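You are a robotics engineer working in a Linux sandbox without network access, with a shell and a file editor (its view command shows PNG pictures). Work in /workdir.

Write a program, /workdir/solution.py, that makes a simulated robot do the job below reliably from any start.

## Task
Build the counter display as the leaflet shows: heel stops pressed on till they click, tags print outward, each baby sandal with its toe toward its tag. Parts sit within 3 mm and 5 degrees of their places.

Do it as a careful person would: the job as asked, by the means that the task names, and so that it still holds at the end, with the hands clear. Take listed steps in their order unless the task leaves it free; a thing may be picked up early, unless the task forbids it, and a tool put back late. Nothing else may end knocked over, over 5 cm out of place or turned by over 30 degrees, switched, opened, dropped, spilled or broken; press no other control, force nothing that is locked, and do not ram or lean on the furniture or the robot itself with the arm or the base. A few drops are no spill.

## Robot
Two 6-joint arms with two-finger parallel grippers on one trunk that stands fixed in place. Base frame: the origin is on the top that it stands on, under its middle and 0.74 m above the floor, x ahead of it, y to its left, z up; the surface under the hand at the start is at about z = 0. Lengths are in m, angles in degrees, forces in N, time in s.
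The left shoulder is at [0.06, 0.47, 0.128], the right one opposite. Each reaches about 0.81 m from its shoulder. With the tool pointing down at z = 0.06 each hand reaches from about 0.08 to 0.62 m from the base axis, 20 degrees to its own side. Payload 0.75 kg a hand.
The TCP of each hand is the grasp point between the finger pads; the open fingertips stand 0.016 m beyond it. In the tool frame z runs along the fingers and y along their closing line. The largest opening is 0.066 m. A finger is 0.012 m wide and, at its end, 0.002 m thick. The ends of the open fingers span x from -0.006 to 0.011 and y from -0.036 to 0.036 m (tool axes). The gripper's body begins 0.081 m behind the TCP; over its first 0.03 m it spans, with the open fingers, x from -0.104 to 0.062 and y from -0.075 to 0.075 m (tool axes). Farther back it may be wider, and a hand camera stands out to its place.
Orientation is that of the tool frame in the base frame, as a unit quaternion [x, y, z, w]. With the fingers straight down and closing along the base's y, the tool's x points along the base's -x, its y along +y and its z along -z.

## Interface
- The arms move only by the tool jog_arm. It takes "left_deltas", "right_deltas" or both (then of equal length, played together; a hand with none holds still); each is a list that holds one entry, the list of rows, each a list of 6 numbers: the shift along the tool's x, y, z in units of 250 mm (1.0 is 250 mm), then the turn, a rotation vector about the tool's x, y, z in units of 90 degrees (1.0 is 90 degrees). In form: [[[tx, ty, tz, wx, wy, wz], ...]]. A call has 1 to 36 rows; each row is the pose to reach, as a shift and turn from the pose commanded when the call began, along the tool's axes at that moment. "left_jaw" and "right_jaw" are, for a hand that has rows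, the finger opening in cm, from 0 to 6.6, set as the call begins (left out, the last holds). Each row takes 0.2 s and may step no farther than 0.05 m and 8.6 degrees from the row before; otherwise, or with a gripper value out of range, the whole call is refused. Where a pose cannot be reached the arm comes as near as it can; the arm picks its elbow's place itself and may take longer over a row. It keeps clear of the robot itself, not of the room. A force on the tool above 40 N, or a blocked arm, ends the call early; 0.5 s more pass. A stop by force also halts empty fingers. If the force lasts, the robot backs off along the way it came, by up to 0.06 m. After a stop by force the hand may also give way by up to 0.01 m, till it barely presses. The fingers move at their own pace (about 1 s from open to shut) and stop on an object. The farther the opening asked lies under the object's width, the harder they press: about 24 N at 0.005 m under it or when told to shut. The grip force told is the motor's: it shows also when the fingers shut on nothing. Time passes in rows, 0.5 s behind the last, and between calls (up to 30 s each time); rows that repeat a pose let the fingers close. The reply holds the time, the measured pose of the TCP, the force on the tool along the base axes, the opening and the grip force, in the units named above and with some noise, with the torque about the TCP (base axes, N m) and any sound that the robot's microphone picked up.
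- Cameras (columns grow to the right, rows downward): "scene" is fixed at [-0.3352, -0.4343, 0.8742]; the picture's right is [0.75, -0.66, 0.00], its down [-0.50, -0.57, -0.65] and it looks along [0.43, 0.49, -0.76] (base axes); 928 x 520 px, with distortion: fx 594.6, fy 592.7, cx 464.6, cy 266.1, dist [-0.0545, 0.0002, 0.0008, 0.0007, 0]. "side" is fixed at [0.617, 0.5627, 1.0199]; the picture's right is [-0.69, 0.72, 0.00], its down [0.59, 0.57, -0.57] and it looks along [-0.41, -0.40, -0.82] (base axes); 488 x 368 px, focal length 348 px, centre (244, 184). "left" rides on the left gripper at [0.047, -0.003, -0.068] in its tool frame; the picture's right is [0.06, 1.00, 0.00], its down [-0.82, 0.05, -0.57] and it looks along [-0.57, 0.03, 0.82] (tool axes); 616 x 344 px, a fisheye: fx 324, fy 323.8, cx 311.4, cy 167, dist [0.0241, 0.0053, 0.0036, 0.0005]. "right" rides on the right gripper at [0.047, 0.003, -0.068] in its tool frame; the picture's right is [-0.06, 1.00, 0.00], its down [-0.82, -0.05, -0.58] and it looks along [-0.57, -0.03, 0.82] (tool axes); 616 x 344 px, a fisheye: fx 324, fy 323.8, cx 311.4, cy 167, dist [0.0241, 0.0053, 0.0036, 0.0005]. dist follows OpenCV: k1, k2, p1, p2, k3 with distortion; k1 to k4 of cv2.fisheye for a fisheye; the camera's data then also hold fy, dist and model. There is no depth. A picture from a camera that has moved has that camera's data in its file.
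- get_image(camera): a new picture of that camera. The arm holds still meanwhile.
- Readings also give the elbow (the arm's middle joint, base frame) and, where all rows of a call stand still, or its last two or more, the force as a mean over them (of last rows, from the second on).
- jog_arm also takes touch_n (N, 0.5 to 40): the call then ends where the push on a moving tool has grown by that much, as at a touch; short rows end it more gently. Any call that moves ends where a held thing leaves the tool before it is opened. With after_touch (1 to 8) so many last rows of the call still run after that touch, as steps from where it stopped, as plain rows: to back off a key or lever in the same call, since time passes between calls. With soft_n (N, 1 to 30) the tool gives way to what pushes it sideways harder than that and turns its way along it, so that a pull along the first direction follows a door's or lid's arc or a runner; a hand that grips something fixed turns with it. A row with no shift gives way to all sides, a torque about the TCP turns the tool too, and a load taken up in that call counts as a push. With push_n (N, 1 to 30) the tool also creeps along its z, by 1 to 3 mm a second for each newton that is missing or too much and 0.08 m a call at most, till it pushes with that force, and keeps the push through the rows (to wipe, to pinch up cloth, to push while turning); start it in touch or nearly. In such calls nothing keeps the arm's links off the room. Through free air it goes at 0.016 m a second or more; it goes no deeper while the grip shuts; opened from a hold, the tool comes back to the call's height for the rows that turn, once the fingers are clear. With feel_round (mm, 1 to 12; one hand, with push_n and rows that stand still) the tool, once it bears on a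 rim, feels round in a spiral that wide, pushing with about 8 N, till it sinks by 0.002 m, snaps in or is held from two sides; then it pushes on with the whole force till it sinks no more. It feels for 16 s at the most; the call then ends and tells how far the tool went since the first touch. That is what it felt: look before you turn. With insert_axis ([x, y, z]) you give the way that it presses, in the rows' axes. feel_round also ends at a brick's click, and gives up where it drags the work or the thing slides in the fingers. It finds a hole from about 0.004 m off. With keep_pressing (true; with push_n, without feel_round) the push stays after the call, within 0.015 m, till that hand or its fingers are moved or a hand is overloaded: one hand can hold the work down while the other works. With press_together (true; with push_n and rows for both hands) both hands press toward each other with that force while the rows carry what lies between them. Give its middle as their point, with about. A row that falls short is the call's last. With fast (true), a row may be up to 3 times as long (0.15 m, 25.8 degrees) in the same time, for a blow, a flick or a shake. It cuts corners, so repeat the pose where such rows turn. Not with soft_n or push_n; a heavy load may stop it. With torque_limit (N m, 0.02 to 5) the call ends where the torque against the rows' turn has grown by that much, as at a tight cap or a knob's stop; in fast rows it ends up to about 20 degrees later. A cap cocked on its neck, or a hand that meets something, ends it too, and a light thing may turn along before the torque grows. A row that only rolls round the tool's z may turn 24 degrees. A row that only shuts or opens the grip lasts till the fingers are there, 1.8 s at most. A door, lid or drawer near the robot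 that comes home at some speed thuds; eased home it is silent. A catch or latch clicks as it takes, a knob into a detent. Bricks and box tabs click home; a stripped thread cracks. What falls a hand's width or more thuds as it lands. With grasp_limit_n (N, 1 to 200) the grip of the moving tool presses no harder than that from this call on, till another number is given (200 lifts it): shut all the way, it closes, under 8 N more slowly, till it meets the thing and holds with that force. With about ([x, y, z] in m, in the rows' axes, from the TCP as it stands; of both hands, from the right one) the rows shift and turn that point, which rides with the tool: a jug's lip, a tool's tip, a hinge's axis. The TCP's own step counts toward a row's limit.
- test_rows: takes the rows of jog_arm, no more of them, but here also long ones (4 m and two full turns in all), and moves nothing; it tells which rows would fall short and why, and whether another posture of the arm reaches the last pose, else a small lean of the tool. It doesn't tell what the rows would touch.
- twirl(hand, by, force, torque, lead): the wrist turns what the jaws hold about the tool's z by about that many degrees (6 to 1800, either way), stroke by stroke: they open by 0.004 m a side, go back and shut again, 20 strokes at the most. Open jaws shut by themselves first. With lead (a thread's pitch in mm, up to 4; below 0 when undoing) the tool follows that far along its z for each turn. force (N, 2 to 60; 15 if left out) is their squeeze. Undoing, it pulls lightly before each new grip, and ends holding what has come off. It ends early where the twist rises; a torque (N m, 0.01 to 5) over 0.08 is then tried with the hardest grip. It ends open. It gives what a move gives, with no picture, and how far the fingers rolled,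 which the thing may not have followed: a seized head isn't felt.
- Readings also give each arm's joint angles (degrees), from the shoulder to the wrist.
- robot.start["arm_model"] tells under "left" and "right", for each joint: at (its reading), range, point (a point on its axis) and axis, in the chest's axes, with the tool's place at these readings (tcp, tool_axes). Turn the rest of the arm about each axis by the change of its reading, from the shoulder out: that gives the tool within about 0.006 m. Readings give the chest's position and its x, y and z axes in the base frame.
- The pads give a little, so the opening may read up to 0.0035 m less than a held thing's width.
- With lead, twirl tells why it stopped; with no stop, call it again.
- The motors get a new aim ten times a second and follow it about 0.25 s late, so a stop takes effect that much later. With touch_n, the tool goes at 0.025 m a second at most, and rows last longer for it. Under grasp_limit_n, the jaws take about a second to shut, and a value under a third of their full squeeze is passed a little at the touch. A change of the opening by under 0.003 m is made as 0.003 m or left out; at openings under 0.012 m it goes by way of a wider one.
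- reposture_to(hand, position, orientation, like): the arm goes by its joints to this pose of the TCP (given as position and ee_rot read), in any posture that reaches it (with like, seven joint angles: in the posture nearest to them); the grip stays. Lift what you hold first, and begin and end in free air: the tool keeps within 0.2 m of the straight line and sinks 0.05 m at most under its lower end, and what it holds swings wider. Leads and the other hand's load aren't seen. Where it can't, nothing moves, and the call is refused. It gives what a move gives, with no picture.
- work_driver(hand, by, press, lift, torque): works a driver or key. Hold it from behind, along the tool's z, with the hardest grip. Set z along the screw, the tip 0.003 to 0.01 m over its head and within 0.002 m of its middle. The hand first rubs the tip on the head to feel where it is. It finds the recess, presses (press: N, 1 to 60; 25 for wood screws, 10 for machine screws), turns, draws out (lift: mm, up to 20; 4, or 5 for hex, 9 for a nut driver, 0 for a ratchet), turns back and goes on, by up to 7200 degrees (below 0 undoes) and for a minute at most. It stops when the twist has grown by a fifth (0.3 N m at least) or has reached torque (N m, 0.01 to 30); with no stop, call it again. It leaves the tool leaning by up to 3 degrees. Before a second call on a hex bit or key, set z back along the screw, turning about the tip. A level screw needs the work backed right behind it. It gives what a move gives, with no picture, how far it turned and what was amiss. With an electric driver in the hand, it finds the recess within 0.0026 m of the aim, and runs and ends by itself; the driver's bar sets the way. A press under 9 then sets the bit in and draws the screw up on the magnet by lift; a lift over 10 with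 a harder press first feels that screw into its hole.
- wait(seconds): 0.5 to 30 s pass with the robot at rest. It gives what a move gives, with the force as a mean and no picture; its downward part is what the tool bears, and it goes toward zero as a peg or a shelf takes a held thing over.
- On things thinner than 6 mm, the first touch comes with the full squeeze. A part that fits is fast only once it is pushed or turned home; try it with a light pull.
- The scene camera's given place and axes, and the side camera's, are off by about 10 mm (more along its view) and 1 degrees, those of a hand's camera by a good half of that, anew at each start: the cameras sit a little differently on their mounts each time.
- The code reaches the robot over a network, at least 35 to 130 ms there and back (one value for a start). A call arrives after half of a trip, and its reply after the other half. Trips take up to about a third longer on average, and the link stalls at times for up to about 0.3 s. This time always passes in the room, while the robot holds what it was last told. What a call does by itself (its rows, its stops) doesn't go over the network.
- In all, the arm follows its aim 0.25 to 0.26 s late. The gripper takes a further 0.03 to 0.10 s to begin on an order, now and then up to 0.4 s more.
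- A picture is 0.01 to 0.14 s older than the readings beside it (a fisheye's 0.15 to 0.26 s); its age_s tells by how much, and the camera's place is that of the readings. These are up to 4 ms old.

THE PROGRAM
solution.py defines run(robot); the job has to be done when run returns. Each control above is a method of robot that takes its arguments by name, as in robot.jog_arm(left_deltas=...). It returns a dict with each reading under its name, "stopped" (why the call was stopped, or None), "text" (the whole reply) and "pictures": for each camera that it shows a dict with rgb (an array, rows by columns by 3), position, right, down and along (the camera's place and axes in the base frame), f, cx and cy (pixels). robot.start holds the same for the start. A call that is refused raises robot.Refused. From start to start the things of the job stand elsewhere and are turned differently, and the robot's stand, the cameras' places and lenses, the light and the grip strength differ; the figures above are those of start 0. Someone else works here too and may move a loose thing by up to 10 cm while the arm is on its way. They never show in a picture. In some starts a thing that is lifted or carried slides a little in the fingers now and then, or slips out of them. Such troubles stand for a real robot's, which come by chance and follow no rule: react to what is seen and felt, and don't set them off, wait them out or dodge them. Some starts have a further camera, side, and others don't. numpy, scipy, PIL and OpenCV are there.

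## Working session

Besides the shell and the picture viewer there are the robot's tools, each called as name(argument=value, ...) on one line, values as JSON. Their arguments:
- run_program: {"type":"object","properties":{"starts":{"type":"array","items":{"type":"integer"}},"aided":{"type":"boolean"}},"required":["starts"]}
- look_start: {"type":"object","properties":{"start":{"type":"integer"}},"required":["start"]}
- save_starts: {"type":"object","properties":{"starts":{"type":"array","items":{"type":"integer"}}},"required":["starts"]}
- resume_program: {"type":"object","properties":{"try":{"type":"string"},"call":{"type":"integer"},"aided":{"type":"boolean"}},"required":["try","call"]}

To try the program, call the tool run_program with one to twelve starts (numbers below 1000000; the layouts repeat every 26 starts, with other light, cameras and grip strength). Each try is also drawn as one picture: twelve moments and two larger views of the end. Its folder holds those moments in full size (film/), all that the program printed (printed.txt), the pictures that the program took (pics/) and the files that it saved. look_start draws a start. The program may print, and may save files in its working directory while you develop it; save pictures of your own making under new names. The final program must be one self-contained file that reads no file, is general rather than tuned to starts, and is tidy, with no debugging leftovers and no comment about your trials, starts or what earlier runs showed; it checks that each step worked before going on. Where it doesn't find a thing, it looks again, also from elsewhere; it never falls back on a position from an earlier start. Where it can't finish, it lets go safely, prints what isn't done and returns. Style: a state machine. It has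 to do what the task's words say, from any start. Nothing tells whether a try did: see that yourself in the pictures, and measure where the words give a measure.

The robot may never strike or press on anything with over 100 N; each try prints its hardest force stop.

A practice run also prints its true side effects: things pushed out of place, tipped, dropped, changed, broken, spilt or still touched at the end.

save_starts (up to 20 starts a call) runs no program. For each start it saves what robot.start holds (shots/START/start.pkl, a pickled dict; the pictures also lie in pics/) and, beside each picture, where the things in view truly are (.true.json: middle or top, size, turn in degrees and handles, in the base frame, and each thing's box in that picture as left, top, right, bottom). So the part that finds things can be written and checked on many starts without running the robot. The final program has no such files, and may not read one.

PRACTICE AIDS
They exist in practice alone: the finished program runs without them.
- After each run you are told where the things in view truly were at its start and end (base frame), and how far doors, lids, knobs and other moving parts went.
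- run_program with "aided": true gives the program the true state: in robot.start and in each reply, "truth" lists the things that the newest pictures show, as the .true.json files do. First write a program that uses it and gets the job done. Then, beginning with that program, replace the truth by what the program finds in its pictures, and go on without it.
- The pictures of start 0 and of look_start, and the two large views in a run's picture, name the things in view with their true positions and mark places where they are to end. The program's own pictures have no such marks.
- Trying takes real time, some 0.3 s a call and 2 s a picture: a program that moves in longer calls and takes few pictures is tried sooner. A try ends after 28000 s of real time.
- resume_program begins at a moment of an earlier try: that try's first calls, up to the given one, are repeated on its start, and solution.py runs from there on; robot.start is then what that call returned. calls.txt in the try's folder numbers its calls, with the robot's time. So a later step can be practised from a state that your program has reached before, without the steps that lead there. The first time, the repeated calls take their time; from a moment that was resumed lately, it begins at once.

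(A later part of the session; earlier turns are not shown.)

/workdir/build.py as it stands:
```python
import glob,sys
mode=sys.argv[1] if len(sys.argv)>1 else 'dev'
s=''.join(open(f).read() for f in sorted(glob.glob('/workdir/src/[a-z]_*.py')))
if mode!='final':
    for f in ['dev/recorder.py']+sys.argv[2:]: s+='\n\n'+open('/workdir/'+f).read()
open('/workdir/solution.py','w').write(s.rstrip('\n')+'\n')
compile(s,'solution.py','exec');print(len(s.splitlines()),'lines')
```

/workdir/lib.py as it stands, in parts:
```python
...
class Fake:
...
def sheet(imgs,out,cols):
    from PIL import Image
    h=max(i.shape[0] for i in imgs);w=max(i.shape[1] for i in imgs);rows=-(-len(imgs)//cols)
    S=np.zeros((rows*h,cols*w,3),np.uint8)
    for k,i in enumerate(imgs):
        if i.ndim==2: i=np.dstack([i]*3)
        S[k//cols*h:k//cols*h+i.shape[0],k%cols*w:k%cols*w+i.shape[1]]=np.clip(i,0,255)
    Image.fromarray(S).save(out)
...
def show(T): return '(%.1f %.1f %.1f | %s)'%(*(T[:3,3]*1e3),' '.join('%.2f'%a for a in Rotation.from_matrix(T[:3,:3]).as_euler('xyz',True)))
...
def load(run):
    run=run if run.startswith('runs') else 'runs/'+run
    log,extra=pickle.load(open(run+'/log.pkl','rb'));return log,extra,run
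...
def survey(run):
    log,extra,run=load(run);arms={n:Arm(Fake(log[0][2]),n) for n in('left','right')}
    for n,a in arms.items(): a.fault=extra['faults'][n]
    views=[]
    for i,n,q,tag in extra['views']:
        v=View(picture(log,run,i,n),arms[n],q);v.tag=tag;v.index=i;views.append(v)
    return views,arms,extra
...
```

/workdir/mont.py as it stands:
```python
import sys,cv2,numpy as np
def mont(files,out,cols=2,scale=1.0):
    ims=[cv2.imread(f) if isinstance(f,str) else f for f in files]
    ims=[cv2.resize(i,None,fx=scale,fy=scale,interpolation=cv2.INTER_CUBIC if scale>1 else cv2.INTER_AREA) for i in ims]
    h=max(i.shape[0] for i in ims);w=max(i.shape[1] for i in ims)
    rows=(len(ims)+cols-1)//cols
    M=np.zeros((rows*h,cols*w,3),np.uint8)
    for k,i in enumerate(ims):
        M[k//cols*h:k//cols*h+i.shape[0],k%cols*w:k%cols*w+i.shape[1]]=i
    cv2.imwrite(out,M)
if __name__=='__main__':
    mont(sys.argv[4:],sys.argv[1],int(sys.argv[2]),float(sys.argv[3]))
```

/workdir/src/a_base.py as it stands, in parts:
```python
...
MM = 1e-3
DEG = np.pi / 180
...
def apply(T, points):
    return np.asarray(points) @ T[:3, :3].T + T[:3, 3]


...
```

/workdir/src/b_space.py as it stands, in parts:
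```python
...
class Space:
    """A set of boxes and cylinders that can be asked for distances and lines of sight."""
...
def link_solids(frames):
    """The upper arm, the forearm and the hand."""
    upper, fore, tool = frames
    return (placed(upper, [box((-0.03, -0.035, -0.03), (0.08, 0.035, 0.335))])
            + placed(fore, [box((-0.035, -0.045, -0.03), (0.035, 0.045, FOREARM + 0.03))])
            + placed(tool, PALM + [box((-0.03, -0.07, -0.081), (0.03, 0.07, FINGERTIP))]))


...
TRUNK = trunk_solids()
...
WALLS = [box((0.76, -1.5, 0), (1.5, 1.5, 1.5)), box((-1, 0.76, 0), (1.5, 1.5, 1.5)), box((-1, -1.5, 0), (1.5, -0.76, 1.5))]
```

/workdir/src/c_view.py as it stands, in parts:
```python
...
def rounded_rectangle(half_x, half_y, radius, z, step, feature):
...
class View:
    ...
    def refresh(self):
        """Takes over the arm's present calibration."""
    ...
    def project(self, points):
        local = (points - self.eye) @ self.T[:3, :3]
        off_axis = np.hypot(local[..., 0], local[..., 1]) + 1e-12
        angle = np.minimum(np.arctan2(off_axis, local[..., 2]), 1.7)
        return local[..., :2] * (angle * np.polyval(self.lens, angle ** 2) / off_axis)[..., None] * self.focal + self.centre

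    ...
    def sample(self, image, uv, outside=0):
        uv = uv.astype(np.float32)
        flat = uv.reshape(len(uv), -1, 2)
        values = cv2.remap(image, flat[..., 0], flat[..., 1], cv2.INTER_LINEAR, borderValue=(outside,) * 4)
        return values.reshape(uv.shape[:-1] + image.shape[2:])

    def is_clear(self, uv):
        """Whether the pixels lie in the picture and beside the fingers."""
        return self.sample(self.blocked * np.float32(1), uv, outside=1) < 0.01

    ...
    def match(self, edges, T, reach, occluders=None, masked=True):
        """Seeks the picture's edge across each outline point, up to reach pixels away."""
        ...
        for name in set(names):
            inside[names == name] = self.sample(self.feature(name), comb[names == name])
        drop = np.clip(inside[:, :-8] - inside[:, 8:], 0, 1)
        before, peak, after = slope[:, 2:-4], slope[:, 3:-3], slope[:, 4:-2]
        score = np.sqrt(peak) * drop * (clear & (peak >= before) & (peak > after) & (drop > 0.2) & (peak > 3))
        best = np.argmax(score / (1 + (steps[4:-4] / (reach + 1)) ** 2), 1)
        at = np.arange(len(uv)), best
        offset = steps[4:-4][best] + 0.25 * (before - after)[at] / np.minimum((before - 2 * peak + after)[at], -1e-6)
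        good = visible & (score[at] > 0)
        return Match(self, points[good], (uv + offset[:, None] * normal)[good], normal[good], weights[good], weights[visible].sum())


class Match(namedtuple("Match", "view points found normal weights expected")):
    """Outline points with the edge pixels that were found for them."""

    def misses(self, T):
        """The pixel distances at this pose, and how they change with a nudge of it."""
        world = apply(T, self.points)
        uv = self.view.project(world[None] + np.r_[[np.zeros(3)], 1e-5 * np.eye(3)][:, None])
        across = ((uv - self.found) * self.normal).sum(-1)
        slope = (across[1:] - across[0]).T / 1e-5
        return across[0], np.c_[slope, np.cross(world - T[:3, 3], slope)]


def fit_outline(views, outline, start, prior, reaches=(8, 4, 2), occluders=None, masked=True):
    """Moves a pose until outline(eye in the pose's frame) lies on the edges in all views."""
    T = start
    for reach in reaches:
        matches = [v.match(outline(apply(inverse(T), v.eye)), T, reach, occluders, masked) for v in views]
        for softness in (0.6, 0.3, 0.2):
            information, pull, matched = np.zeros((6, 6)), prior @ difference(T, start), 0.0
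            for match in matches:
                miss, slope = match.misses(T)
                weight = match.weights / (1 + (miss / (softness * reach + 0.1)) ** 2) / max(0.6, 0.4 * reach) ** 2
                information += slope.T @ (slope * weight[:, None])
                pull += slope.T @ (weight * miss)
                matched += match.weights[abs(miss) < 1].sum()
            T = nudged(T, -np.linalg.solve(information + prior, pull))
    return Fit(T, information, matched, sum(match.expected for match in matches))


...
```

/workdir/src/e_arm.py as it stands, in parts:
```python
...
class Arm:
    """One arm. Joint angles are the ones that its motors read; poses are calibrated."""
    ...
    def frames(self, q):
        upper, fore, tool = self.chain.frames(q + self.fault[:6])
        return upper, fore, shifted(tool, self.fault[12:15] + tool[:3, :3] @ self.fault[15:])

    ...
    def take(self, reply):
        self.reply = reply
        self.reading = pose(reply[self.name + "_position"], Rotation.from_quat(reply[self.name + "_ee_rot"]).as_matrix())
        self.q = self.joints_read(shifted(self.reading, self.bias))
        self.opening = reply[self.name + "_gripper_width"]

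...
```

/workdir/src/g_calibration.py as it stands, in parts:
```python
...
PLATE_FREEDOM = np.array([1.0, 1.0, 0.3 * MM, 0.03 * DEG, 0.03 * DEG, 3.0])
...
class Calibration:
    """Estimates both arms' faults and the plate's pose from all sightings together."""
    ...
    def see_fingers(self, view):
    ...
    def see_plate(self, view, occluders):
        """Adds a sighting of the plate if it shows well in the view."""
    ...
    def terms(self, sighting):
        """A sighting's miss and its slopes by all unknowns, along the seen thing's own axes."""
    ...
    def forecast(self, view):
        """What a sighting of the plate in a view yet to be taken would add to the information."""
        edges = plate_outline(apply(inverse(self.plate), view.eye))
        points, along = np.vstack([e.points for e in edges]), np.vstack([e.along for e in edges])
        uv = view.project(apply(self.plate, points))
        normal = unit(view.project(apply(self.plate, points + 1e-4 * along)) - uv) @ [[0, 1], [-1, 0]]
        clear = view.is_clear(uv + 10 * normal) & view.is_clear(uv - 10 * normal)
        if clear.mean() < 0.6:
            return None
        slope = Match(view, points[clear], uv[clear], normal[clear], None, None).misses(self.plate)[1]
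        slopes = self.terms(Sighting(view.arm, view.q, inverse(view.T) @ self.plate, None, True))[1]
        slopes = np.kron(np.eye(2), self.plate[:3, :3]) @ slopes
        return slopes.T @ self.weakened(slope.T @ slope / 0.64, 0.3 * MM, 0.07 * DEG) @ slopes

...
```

View /workdir/v/a.png

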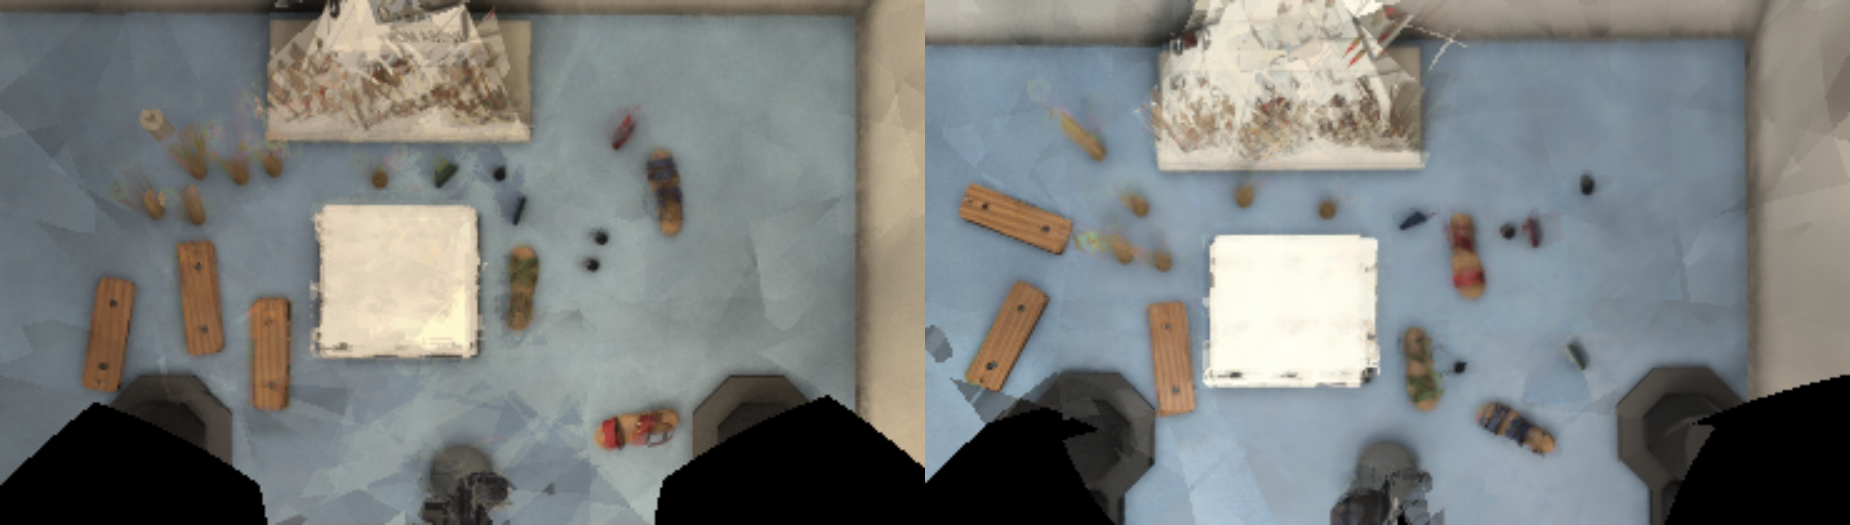

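View /workdir/v/b.png

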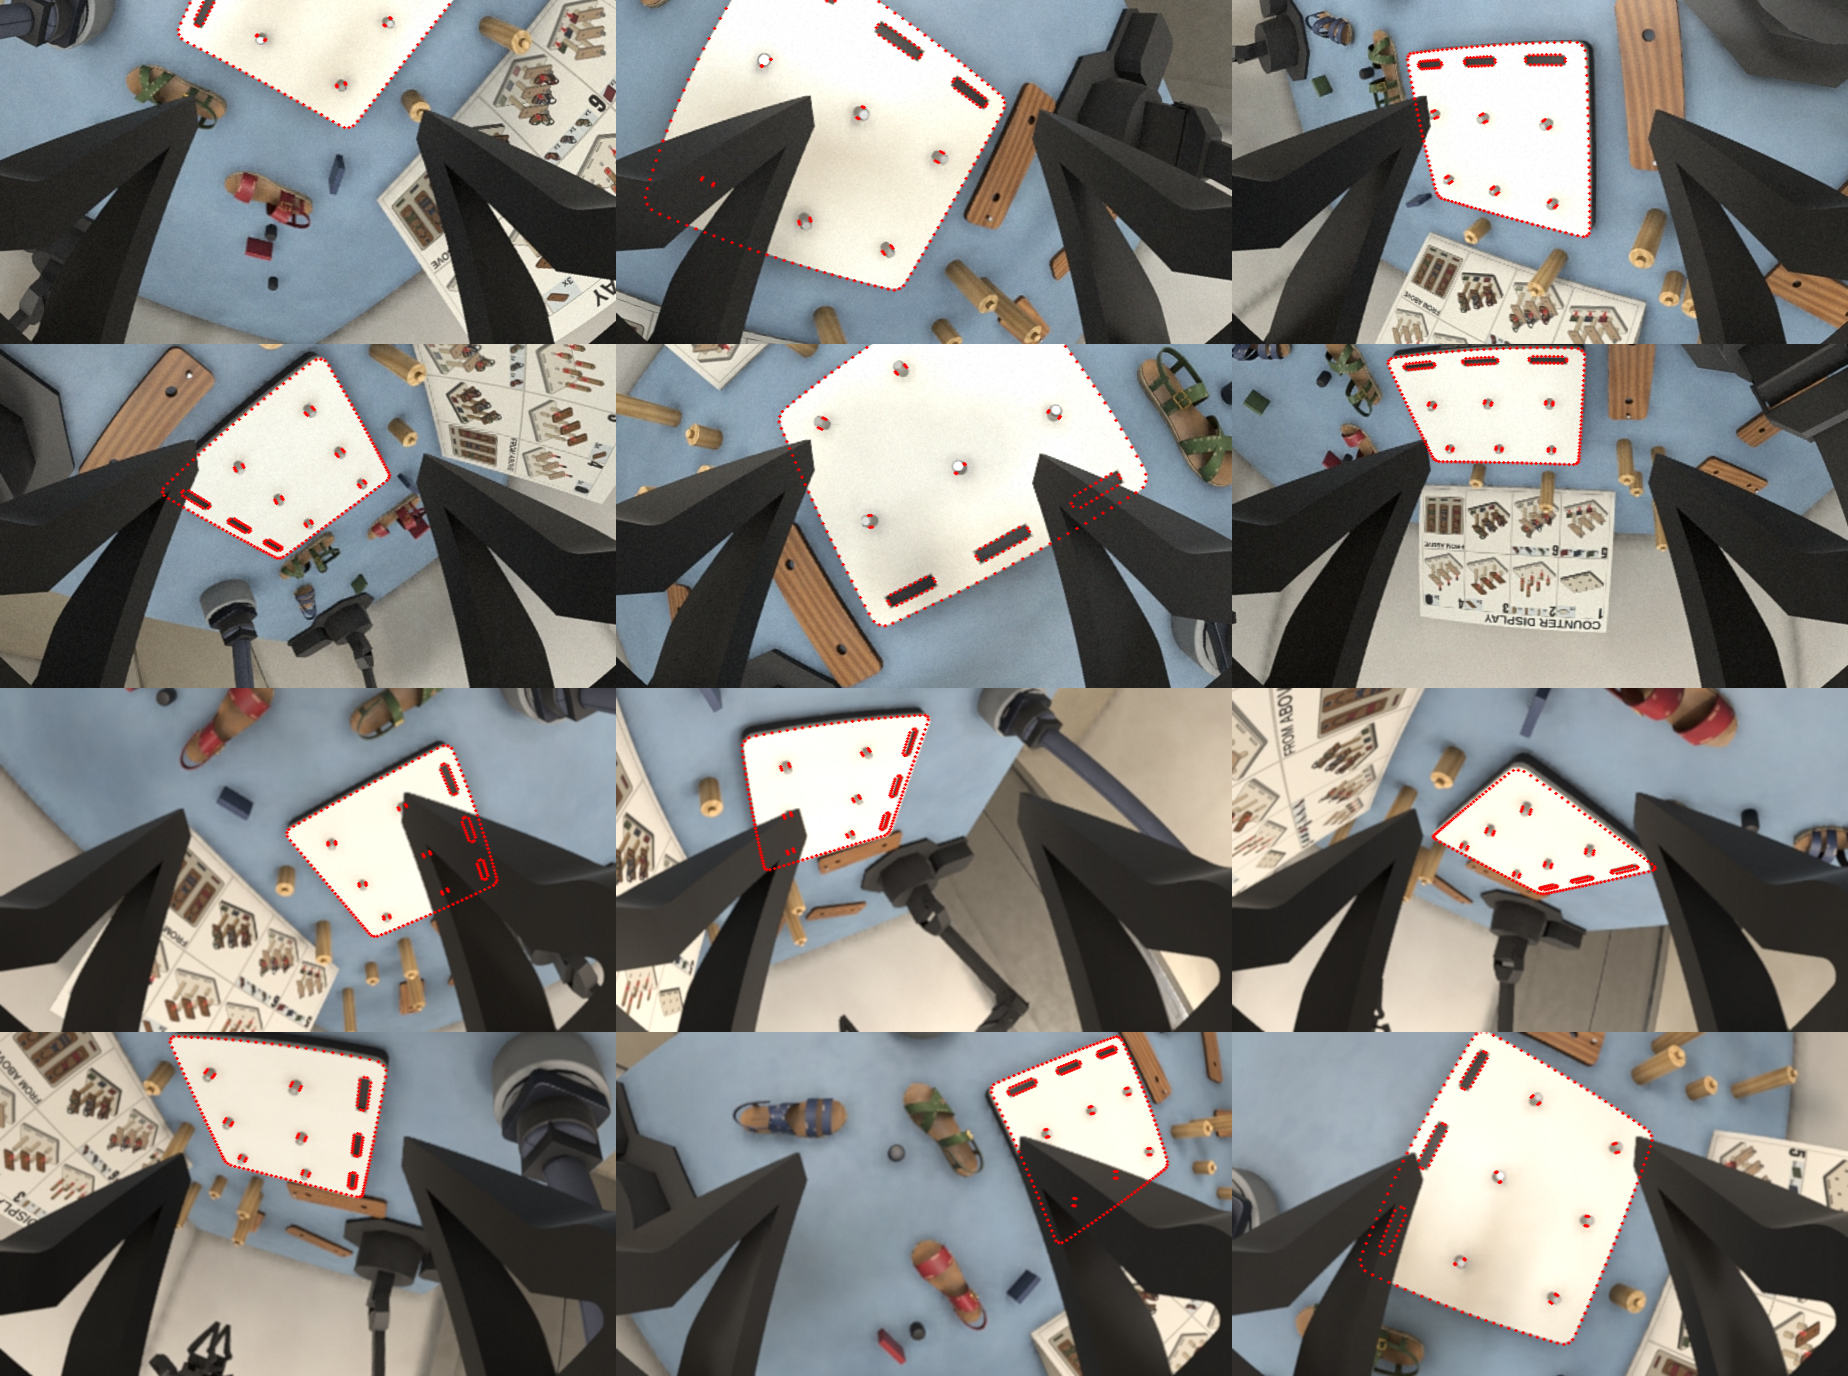

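```bash
cd /workdir
python3 - <<'E'
p='src/c_view.py';s=open(p).read()
s=s.replace('''        good = visible & (score[at] > 0)
        return Match(self, points[good], (uv + offset[:, None] * normal)[good], normal[good], weights[good], weights[visible].sum())
''','''        good = visible & (score[at] > 0)
        inner, outer = colour[:, :-8][at].mean(1), colour[:, 8:][at].mean(1)
        bloom = np.sign(inner - outer) * np.interp(np.maximum(inner, outer), (215, 245), (0.2, 0.8))
        found = uv + offset[:, None] * normal
        return Match(self, points[good], found[good], normal[good], weights[good], bloom[good], weights[visible].sum())
''').replace('"view points found normal weights expected"','"view points found normal weights bloom expected"')
s=s.replace('''    """Outline points with the edge pixels that were found for them."""''','''    """Outline points with the edge pixels found for them; bloom is how far glare may have pushed each one."""''')
s=s.replace('''    T = start
    for reach in reaches:''','''    T, glare = start, np.zeros(len(views))
    for reach in reaches:''')
s=s.replace('''            for match in matches:
                miss, slope = match.misses(T)
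                weight = match.weights / (1 + (miss / (softness * reach + 0.1)) ** 2) / max(0.6, 0.4 * reach) ** 2
                information += slope.T @ (slope * weight[:, None])
                pull += slope.T @ (weight * miss)
                matched += match.weights[abs(miss) < 1].sum()
''','''            for k, match in enumerate(matches):
                raw, slope = match.misses(T)
                miss = raw + glare[k] * match.bloom
                weight = match.weights / (1 + (miss / (softness * reach + 0.1)) ** 2) / max(0.6, 0.4 * reach) ** 2
                stiffness, coupling = 1 + weight @ match.bloom ** 2, slope.T @ (weight * match.bloom)
                glare[k] = -(weight * match.bloom) @ raw / stiffness
                information += slope.T @ (slope * weight[:, None]) - np.outer(coupling, coupling) / stiffness
                pull += slope.T @ (weight * raw) + coupling * glare[k]
                matched += match.weights[abs(miss) < 1].sum()
''')
open(p,'w').write(s)
p='src/g_calibration.py';s=open(p).read()
s=s.replace("normal[clear], None, None)","normal[clear], None, None, None)")
open(p,'w').write(s)
E
cat > t2.py <<'E'
exec(open('lib.py').read())
U=np.r_[[DEG]*6,[MM]*3,[DEG]*3,[MM]*6]
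def recal(r,verbose=True):
    views,arms,extra=survey(r)
    for a in arms.values(): a.fault=a.fault*0
    cal=Calibration(list(arms.values()))
    for v in views:
        v.refresh()
        if sum(s.arm is v.arm and not s.of_plate for s in cal.sightings)<3: cal.see_fingers(v)
        cal.see_plate(v,Space(TRUNK+link_solids(v.arm.frames(v.q))[:2]))
    c=[]
    for s in cal.sightings:
        m,_=cal.terms(s);c.append(m@s.information@m)
        if verbose: print(s.arm.name,s.of_plate,m/([MM]*3+[DEG]*3),'%.1f'%c[-1])
    print(r,show(cal.plate),'chi %.1f'%np.mean(c))
    for a in arms.values(): print(a.fault/U)
    return cal
if __name__=='__main__':
  for r in('009_start0','009_start1'): recal(r,False)
  PLATE_FREEDOM[2:5]=3*MM,DEG,DEG
  for r in('009_start0','009_start1'): recal(r,r[-1]=='1')
E
python3 t2.py
```

```text
009_start0 (301.5 98.4 0.3 | 0.01 -0.01 -0.15) chi 3.3
[ 0.03 -0.12  0.08  0.5   0.72  0.99 -0.31  2.34 -1.58 -0.06  0.13 -0.17  0.   -0.24 -0.27 -0.2   0.11  0.22]
[ 0.57  0.12 -0.15 -2.05  1.34 -1.98 -3.08  1.97  2.11 -0.18 -0.45 -0.55 -0.    0.24 -0.32 -0.08 -0.21 -0.56]
009_start1 (257.5 151.5 -0.1 | -0.02 0.12 0.39) chi 13.1
[-0.15  0.45  0.12 -0.71 -0.67  0.65 -2.75  1.14  1.04  0.18 -0.3  -0.29  0.01 -0.45  0.1   0.26  0.09 -0.1 ]
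[ 0.87  0.63 -0.05 -1.11 -2.72  1.31  0.51  5.72 -0.75 -0.34 -0.24  0.53 -0.01  0.45  0.15 -0.02  0.22 -1.25]
009_start0 (301.5 98.5 1.5 | 0.06 -0.07 -0.14) chi 3.0
[ 0.03 -0.17  0.04  0.5   0.78  0.98 -0.31  2.32 -1.66 -0.07  0.13 -0.17  0.   -0.31  0.15 -0.22  0.08  0.07]
[ 0.58  0.03 -0.17 -2.06  1.37 -1.98 -3.07  1.98  2.09 -0.17 -0.46 -0.55 -0.    0.31 -0.17 -0.06 -0.21 -0.63]
left False [ 0.06  0.08 -0.15  0.25  0.16  0.05] 0.5
left True [ 0.51 -0.25  0.09 -0.06  0.2  -0.11] 1.9
left True [-0.14  0.28 -0.59  0.17  0.18  0.15] 6.1
left False [ 0.04  0.06 -0.15  0.27  0.14  0.06] 0.5
left True [-0.22 -0.01  0.22 -0.1   0.06 -0.03] 1.3
left False [ 0.05  0.07 -0.16  0.26  0.14  0.06] 0.4
left True [ 0.2   0.61  0.36 -0.08  0.01 -0.04] 2.5
left True [-0.02 -0.15  0.5  -0.06  0.04 -0.05] 1.9
left True [ 0.39  0.07  0.01 -0.24 -0.03 -0.1 ] 2.6
left True [-0.86  0.86  1.03  0.28  0.03  0.  ] 7.6
left True [ 0.49 -0.7   0.21 -0.1  -0.14 -0.05] 7.8
left True [-0.17 -0.04 -0.51 -0.15  0.1  -0.07] 2.5
right False [ 0.02  0.04 -0.6  -0.3  -0.04 -0.09] 1.5
right True [ 0.04  0.05  0.45  0.1  -0.02 -0.06] 1.4
right False [-0.03  0.04 -0.37 -0.23  0.1  -0.09] 0.7
right True [-3.06  0.34  1.38  0.21  0.22  0.26] 112.9
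right False [ 0.02  0.02 -0.56 -0.27 -0.03 -0.12] 1.2
right True [ 2.19 -1.78  0.18  0.09 -0.11 -0.05] 30.6
right True [ 0.41  0.31  0.11  0.05 -0.22 -0.07] 4.5
right True [ 0.28 -0.35 -0.48  0.17  0.13  0.17] 7.1
right True [-0.35  0.18 -0.48  0.   -0.11 -0.04] 2.8
right True [-0.53 -0.11  1.25  0.59 -0.02  0.16] 1.3
009_start1 (256.9 151.6 -1.5 | -0.08 0.66 0.37) chi 9.1
[-0.09  0.58  0.21 -0.68 -0.75  0.73 -2.92  1.23  0.88  0.23 -0.21 -0.28  0.01 -0.38 -0.18  0.06  0.17 -0.29]
[ 0.87  0.9  -0.27 -1.01 -2.58  1.45  0.52  5.6  -0.69 -0.43 -0.26  0.52 -0.01  0.38  0.21 -0.07  0.23 -1.12]
```

```bash
cd /workdir && cat > t3.py <<'E'
exec(open('lib.py').read())
for r in('009_start0','009_start1'):
  log,extra,run=load(r);arms={n:Arm(Fake(log[0][2]),n) for n in('left','right')}
  for i,n,q,tag in extra['views']:
    a=arms[n];a.take(log[i-1][2]);p=log[i][2]['pictures'][n]
    if tag!='survey':print(i,n,tag,len(log[i-1][1][n+'_deltas'][0]),'%.2f'%(log[i-1][2]['t']-log[i-2][2].get('t',log[i-3][2].get('t',0))),q/DEG,(q-a.q)/DEG,p.get('age_s'))
print(log[3][2]['text'])
E
python3 t3.py
```

```text
3 left over 9 2.40 [ 62.21  10.06  62.97  -0.21 106.67   0.41] [-0.08  0.04 -0.08  0.14  0.08 -0.02] 0.185
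5 left cal 16 5.70 [ 72.04  45.91  28.25 -13.69 116.08 111.92] [-0.05  0.26 -0.54  0.04  0.34 -0.18] 0.191
7 left cal 14 3.70 [125.15 -31.48 120.1  -35.13  87.85  77.62] [ 0.04 -0.12  0.02 -0.01  0.08  0.01] 0.199
9 left cal 13 3.50 [ 25.46 -34.85 121.55  27.98  88.53  15.28] [-0.24  0.03 -0.09  0.09  0.17 -0.17] 0.184
12 left cal 11 2.80 [  80.7     0.42  102.42  -38.15   66.53 -124.58] [-0.08 -0.07 -0.02  0.19  0.03 -0.22] 0.177
14 left cal 16 4.00 [   2.14    1.24   93.24   28.56   77.88 -140.34] [-0.04  0.14 -0.22  0.03  0.17 -0.03] 0.195
17 left leaflet 10 2.60 [ 64.93  45.44  41.33 -51.9   71.36  71.13] [-0.    0.11 -0.29  0.19  0.17 -0.19] 0.189
34 right over 13 3.20 [ 62.36   9.95  62.91  -0.09 106.78   0.33] [ 0.04 -0.1   0.14 -0.   -0.04  0.03] 0.221
36 right cal 11 4.60 [55.45 46.02 30.44 35.07 94.95 54.83] [-0.01  0.01 -0.06  0.01  0.11 -0.04] 0.222
38 right cal 13 3.50 [107.46  -2.61  87.22 -26.88  82.65  40.37] [ 0.02 -0.05  0.01  0.11  0.05 -0.02] 0.2
40 right cal 17 4.30 [  39.85  -15.32  121.69   35.44   39.8  -100.91] [-0.12 -0.11  0.1   0.12  0.07 -0.09] 0.228
42 right cal 13 3.40 [  54.46   12.14   80.96  -12.12   62.09 -135.64] [-0.07 -0.12  0.14  0.12  0.   -0.16] 0.2
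44 right cal 6 2.00 [  35.88   11.94   74.49   23.41   64.52 -166.05] [-0.07 -0.11  0.13  0.07  0.03 -0.14] 0.207
47 right leaflet 10 2.70 [ 61.11  29.43  69.18 -52.8   60.7   82.59] [ 0.06  0.02  0.14 -0.04  0.09  0.14] 0.231
3 left over 9 2.40 [ 62.28  10.2   63.02  -0.53 106.88   0.31] [-0.09 -0.17  0.17  0.04 -0.11 -0.05] 0.209
5 left cal 14 5.20 [ 55.91  24.07  65.28  19.1  117.1   93.2 ] [-0.1   0.03 -0.1  -0.01  0.07 -0.19] 0.199
7 left cal 11 3.00 [ 11.05 -46.54 126.99  29.61 102.14   5.62] [-0.26  0.07 -0.14  0.02  0.18 -0.17] 0.222
9 left cal 17 4.20 [  -4.85  -30.8   117.9    27.29   82.   -133.38] [-0.24  0.09 -0.14  0.06  0.13 -0.25] 0.22
11 left cal 16 4.10 [  86.73  -11.05  115.27  -37.73   70.3  -118.89] [-0.08 -0.1  -0.01  0.06 -0.03 -0.08] 0.201
14 left cal 12 3.00 [127.46 -20.73  96.69 -24.61 114.2  113.54] [ 0.15 -0.05 -0.01 -0.07  0.07  0.14] 0.196
16 left leaflet 17 4.10 [ 61.92  31.5   65.12 -53.4   64.49  78.53] [-0.01 -0.16  0.24 -0.11 -0.2   0.09] 0.211
35 right over 13 3.20 [ 61.83   9.7   63.37   0.1  106.76  -0.04] [ 0.   -0.07  0.07 -0.04  0.05 -0.05] 0.227
37 right cal 11 4.50 [ 34.33  30.08  46.78  42.26 118.26 -57.85] [-0.07  0.08  0.    0.09  0.06 -0.12] 0.23
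39 right cal 8 2.50 [  29.82   18.28   78.74   32.43   77.26 -113.03] [-0.12 -0.01  0.09 -0.03  0.04 -0.13] 0.258
41 right cal 13 3.50 [ 81.58 -12.66 112.34 -15.54  52.15  -7.7 ] [-0.11 -0.1   0.08  0.16  0.06 -0.23] 0.238
43 right cal 20 4.70 [48.99 -6.89 87.63 33.81 98.93 72.35] [-0.06 -0.02 -0.09 -0.15  0.18 -0.04] 0.238
45 right cal 8 2.30 [ 71.53  24.02  62.25  15.39  58.   121.15] [-0.07 -0.03  0.01  0.04  0.18 -0.13] 0.236
47 right leaflet 15 3.80 [ 63.37  40.83  48.16 -50.18  71.86  73.  ] [ 0.01 -0.16  0.36 -0.07 -0.13  0.18] 0.248
taken
```

```bash
cd /workdir && cat > t3.py <<'E'
exec(open('lib.py').read())
ims=[]
for r in('009_start0','009_start1'):
    views,arms,extra=survey(r)
    for v in views[::2]:
        ring=apply(extra['plate'],np.vstack([e.points for e in rounded_rectangle(.16,.175,.02,0,.01,'')]));uv=v.project(ring);c=v.is_clear(uv)
        if c.sum()>10:
            m=np.median(v.sample(v.rgb,uv[c]),0);l=np.log(m+8);print(r,v.arm.name,v.tag,m,'%.3f %.3f'%(l[0]-l[2],l[1]-(l[0]+l[2])/2),'mean %.0f'%v.rgb.mean())
    for v in(views[2],views[9],views[15],views[23]):
        l=np.log(cv2.GaussianBlur(v.rgb,(0,0),1)+8);a=l[...,0]-l[...,2];b=l[...,1]-(l[...,0]+l[...,2])/2
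        if r[-1]=='1':ims+=[v.rgb,128+(a+.2)*120,128+b*400]
sheet(ims,'v/a.png',3)
E
python3 t3.py
```

```text
009_start0 left over [109.26 119.99 126.88] -0.140 0.018 mean 102
009_start0 left cal [116.67 127.2  134.28] -0.132 0.015 mean 105
009_start0 left cal [ 97.74 105.   110.27] -0.112 0.010 mean 102
009_start0 left survey [100.91 108.69 114.98] -0.122 0.008 mean 98
009_start0 left survey [124.78 112.21  85.83] 0.347 0.074 mean 85
009_start0 left survey [118.51 126.56 132.34] -0.104 0.010 mean 90
009_start0 right over [134.41 144.98 144.5 ] -0.068 0.037 mean 119
009_start0 right cal [137.52 148.12 147.24] -0.065 0.038 mean 120
009_start0 right cal [146.26 156.4  156.16] -0.062 0.033 mean 125
009_start0 right survey [140.73 150.05 149.46] -0.057 0.032 mean 114
009_start0 right survey [130.83 141.16 137.9 ] -0.050 0.047 mean 116
009_start1 left over [134.16 156.02 171.67] -0.234 0.026 mean 126
009_start1 left cal [143.05 160.92 176.27] -0.199 0.012 mean 127
009_start1 left cal [140.74 149.7  164.1 ] -0.146 -0.014 mean 141
009_start1 left survey [126.49 144.09 158.68] -0.215 0.016 mean 129
009_start1 left survey [133.99 151.83 165.68] -0.201 0.018 mean 121
009_start1 left survey [144.   164.96 181.23] -0.219 0.020 mean 122
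009_start1 right cal [156.56 169.88 180.94] -0.138 0.009 mean 132
009_start1 right cal [136.65 150.7  161.85] -0.161 0.012 mean 117
009_start1 right cal [139.79 150.79 162.23] -0.141 0.001 mean 144
009_start1 right survey [137.12 152.76 164.17] -0.171 0.017 mean 109
009_start1 right survey [127.17 140.76 151.34] -0.165 0.014 mean 101
009_start1 right survey [138.59 154.16 166.66] -0.175 0.013 mean 109
```

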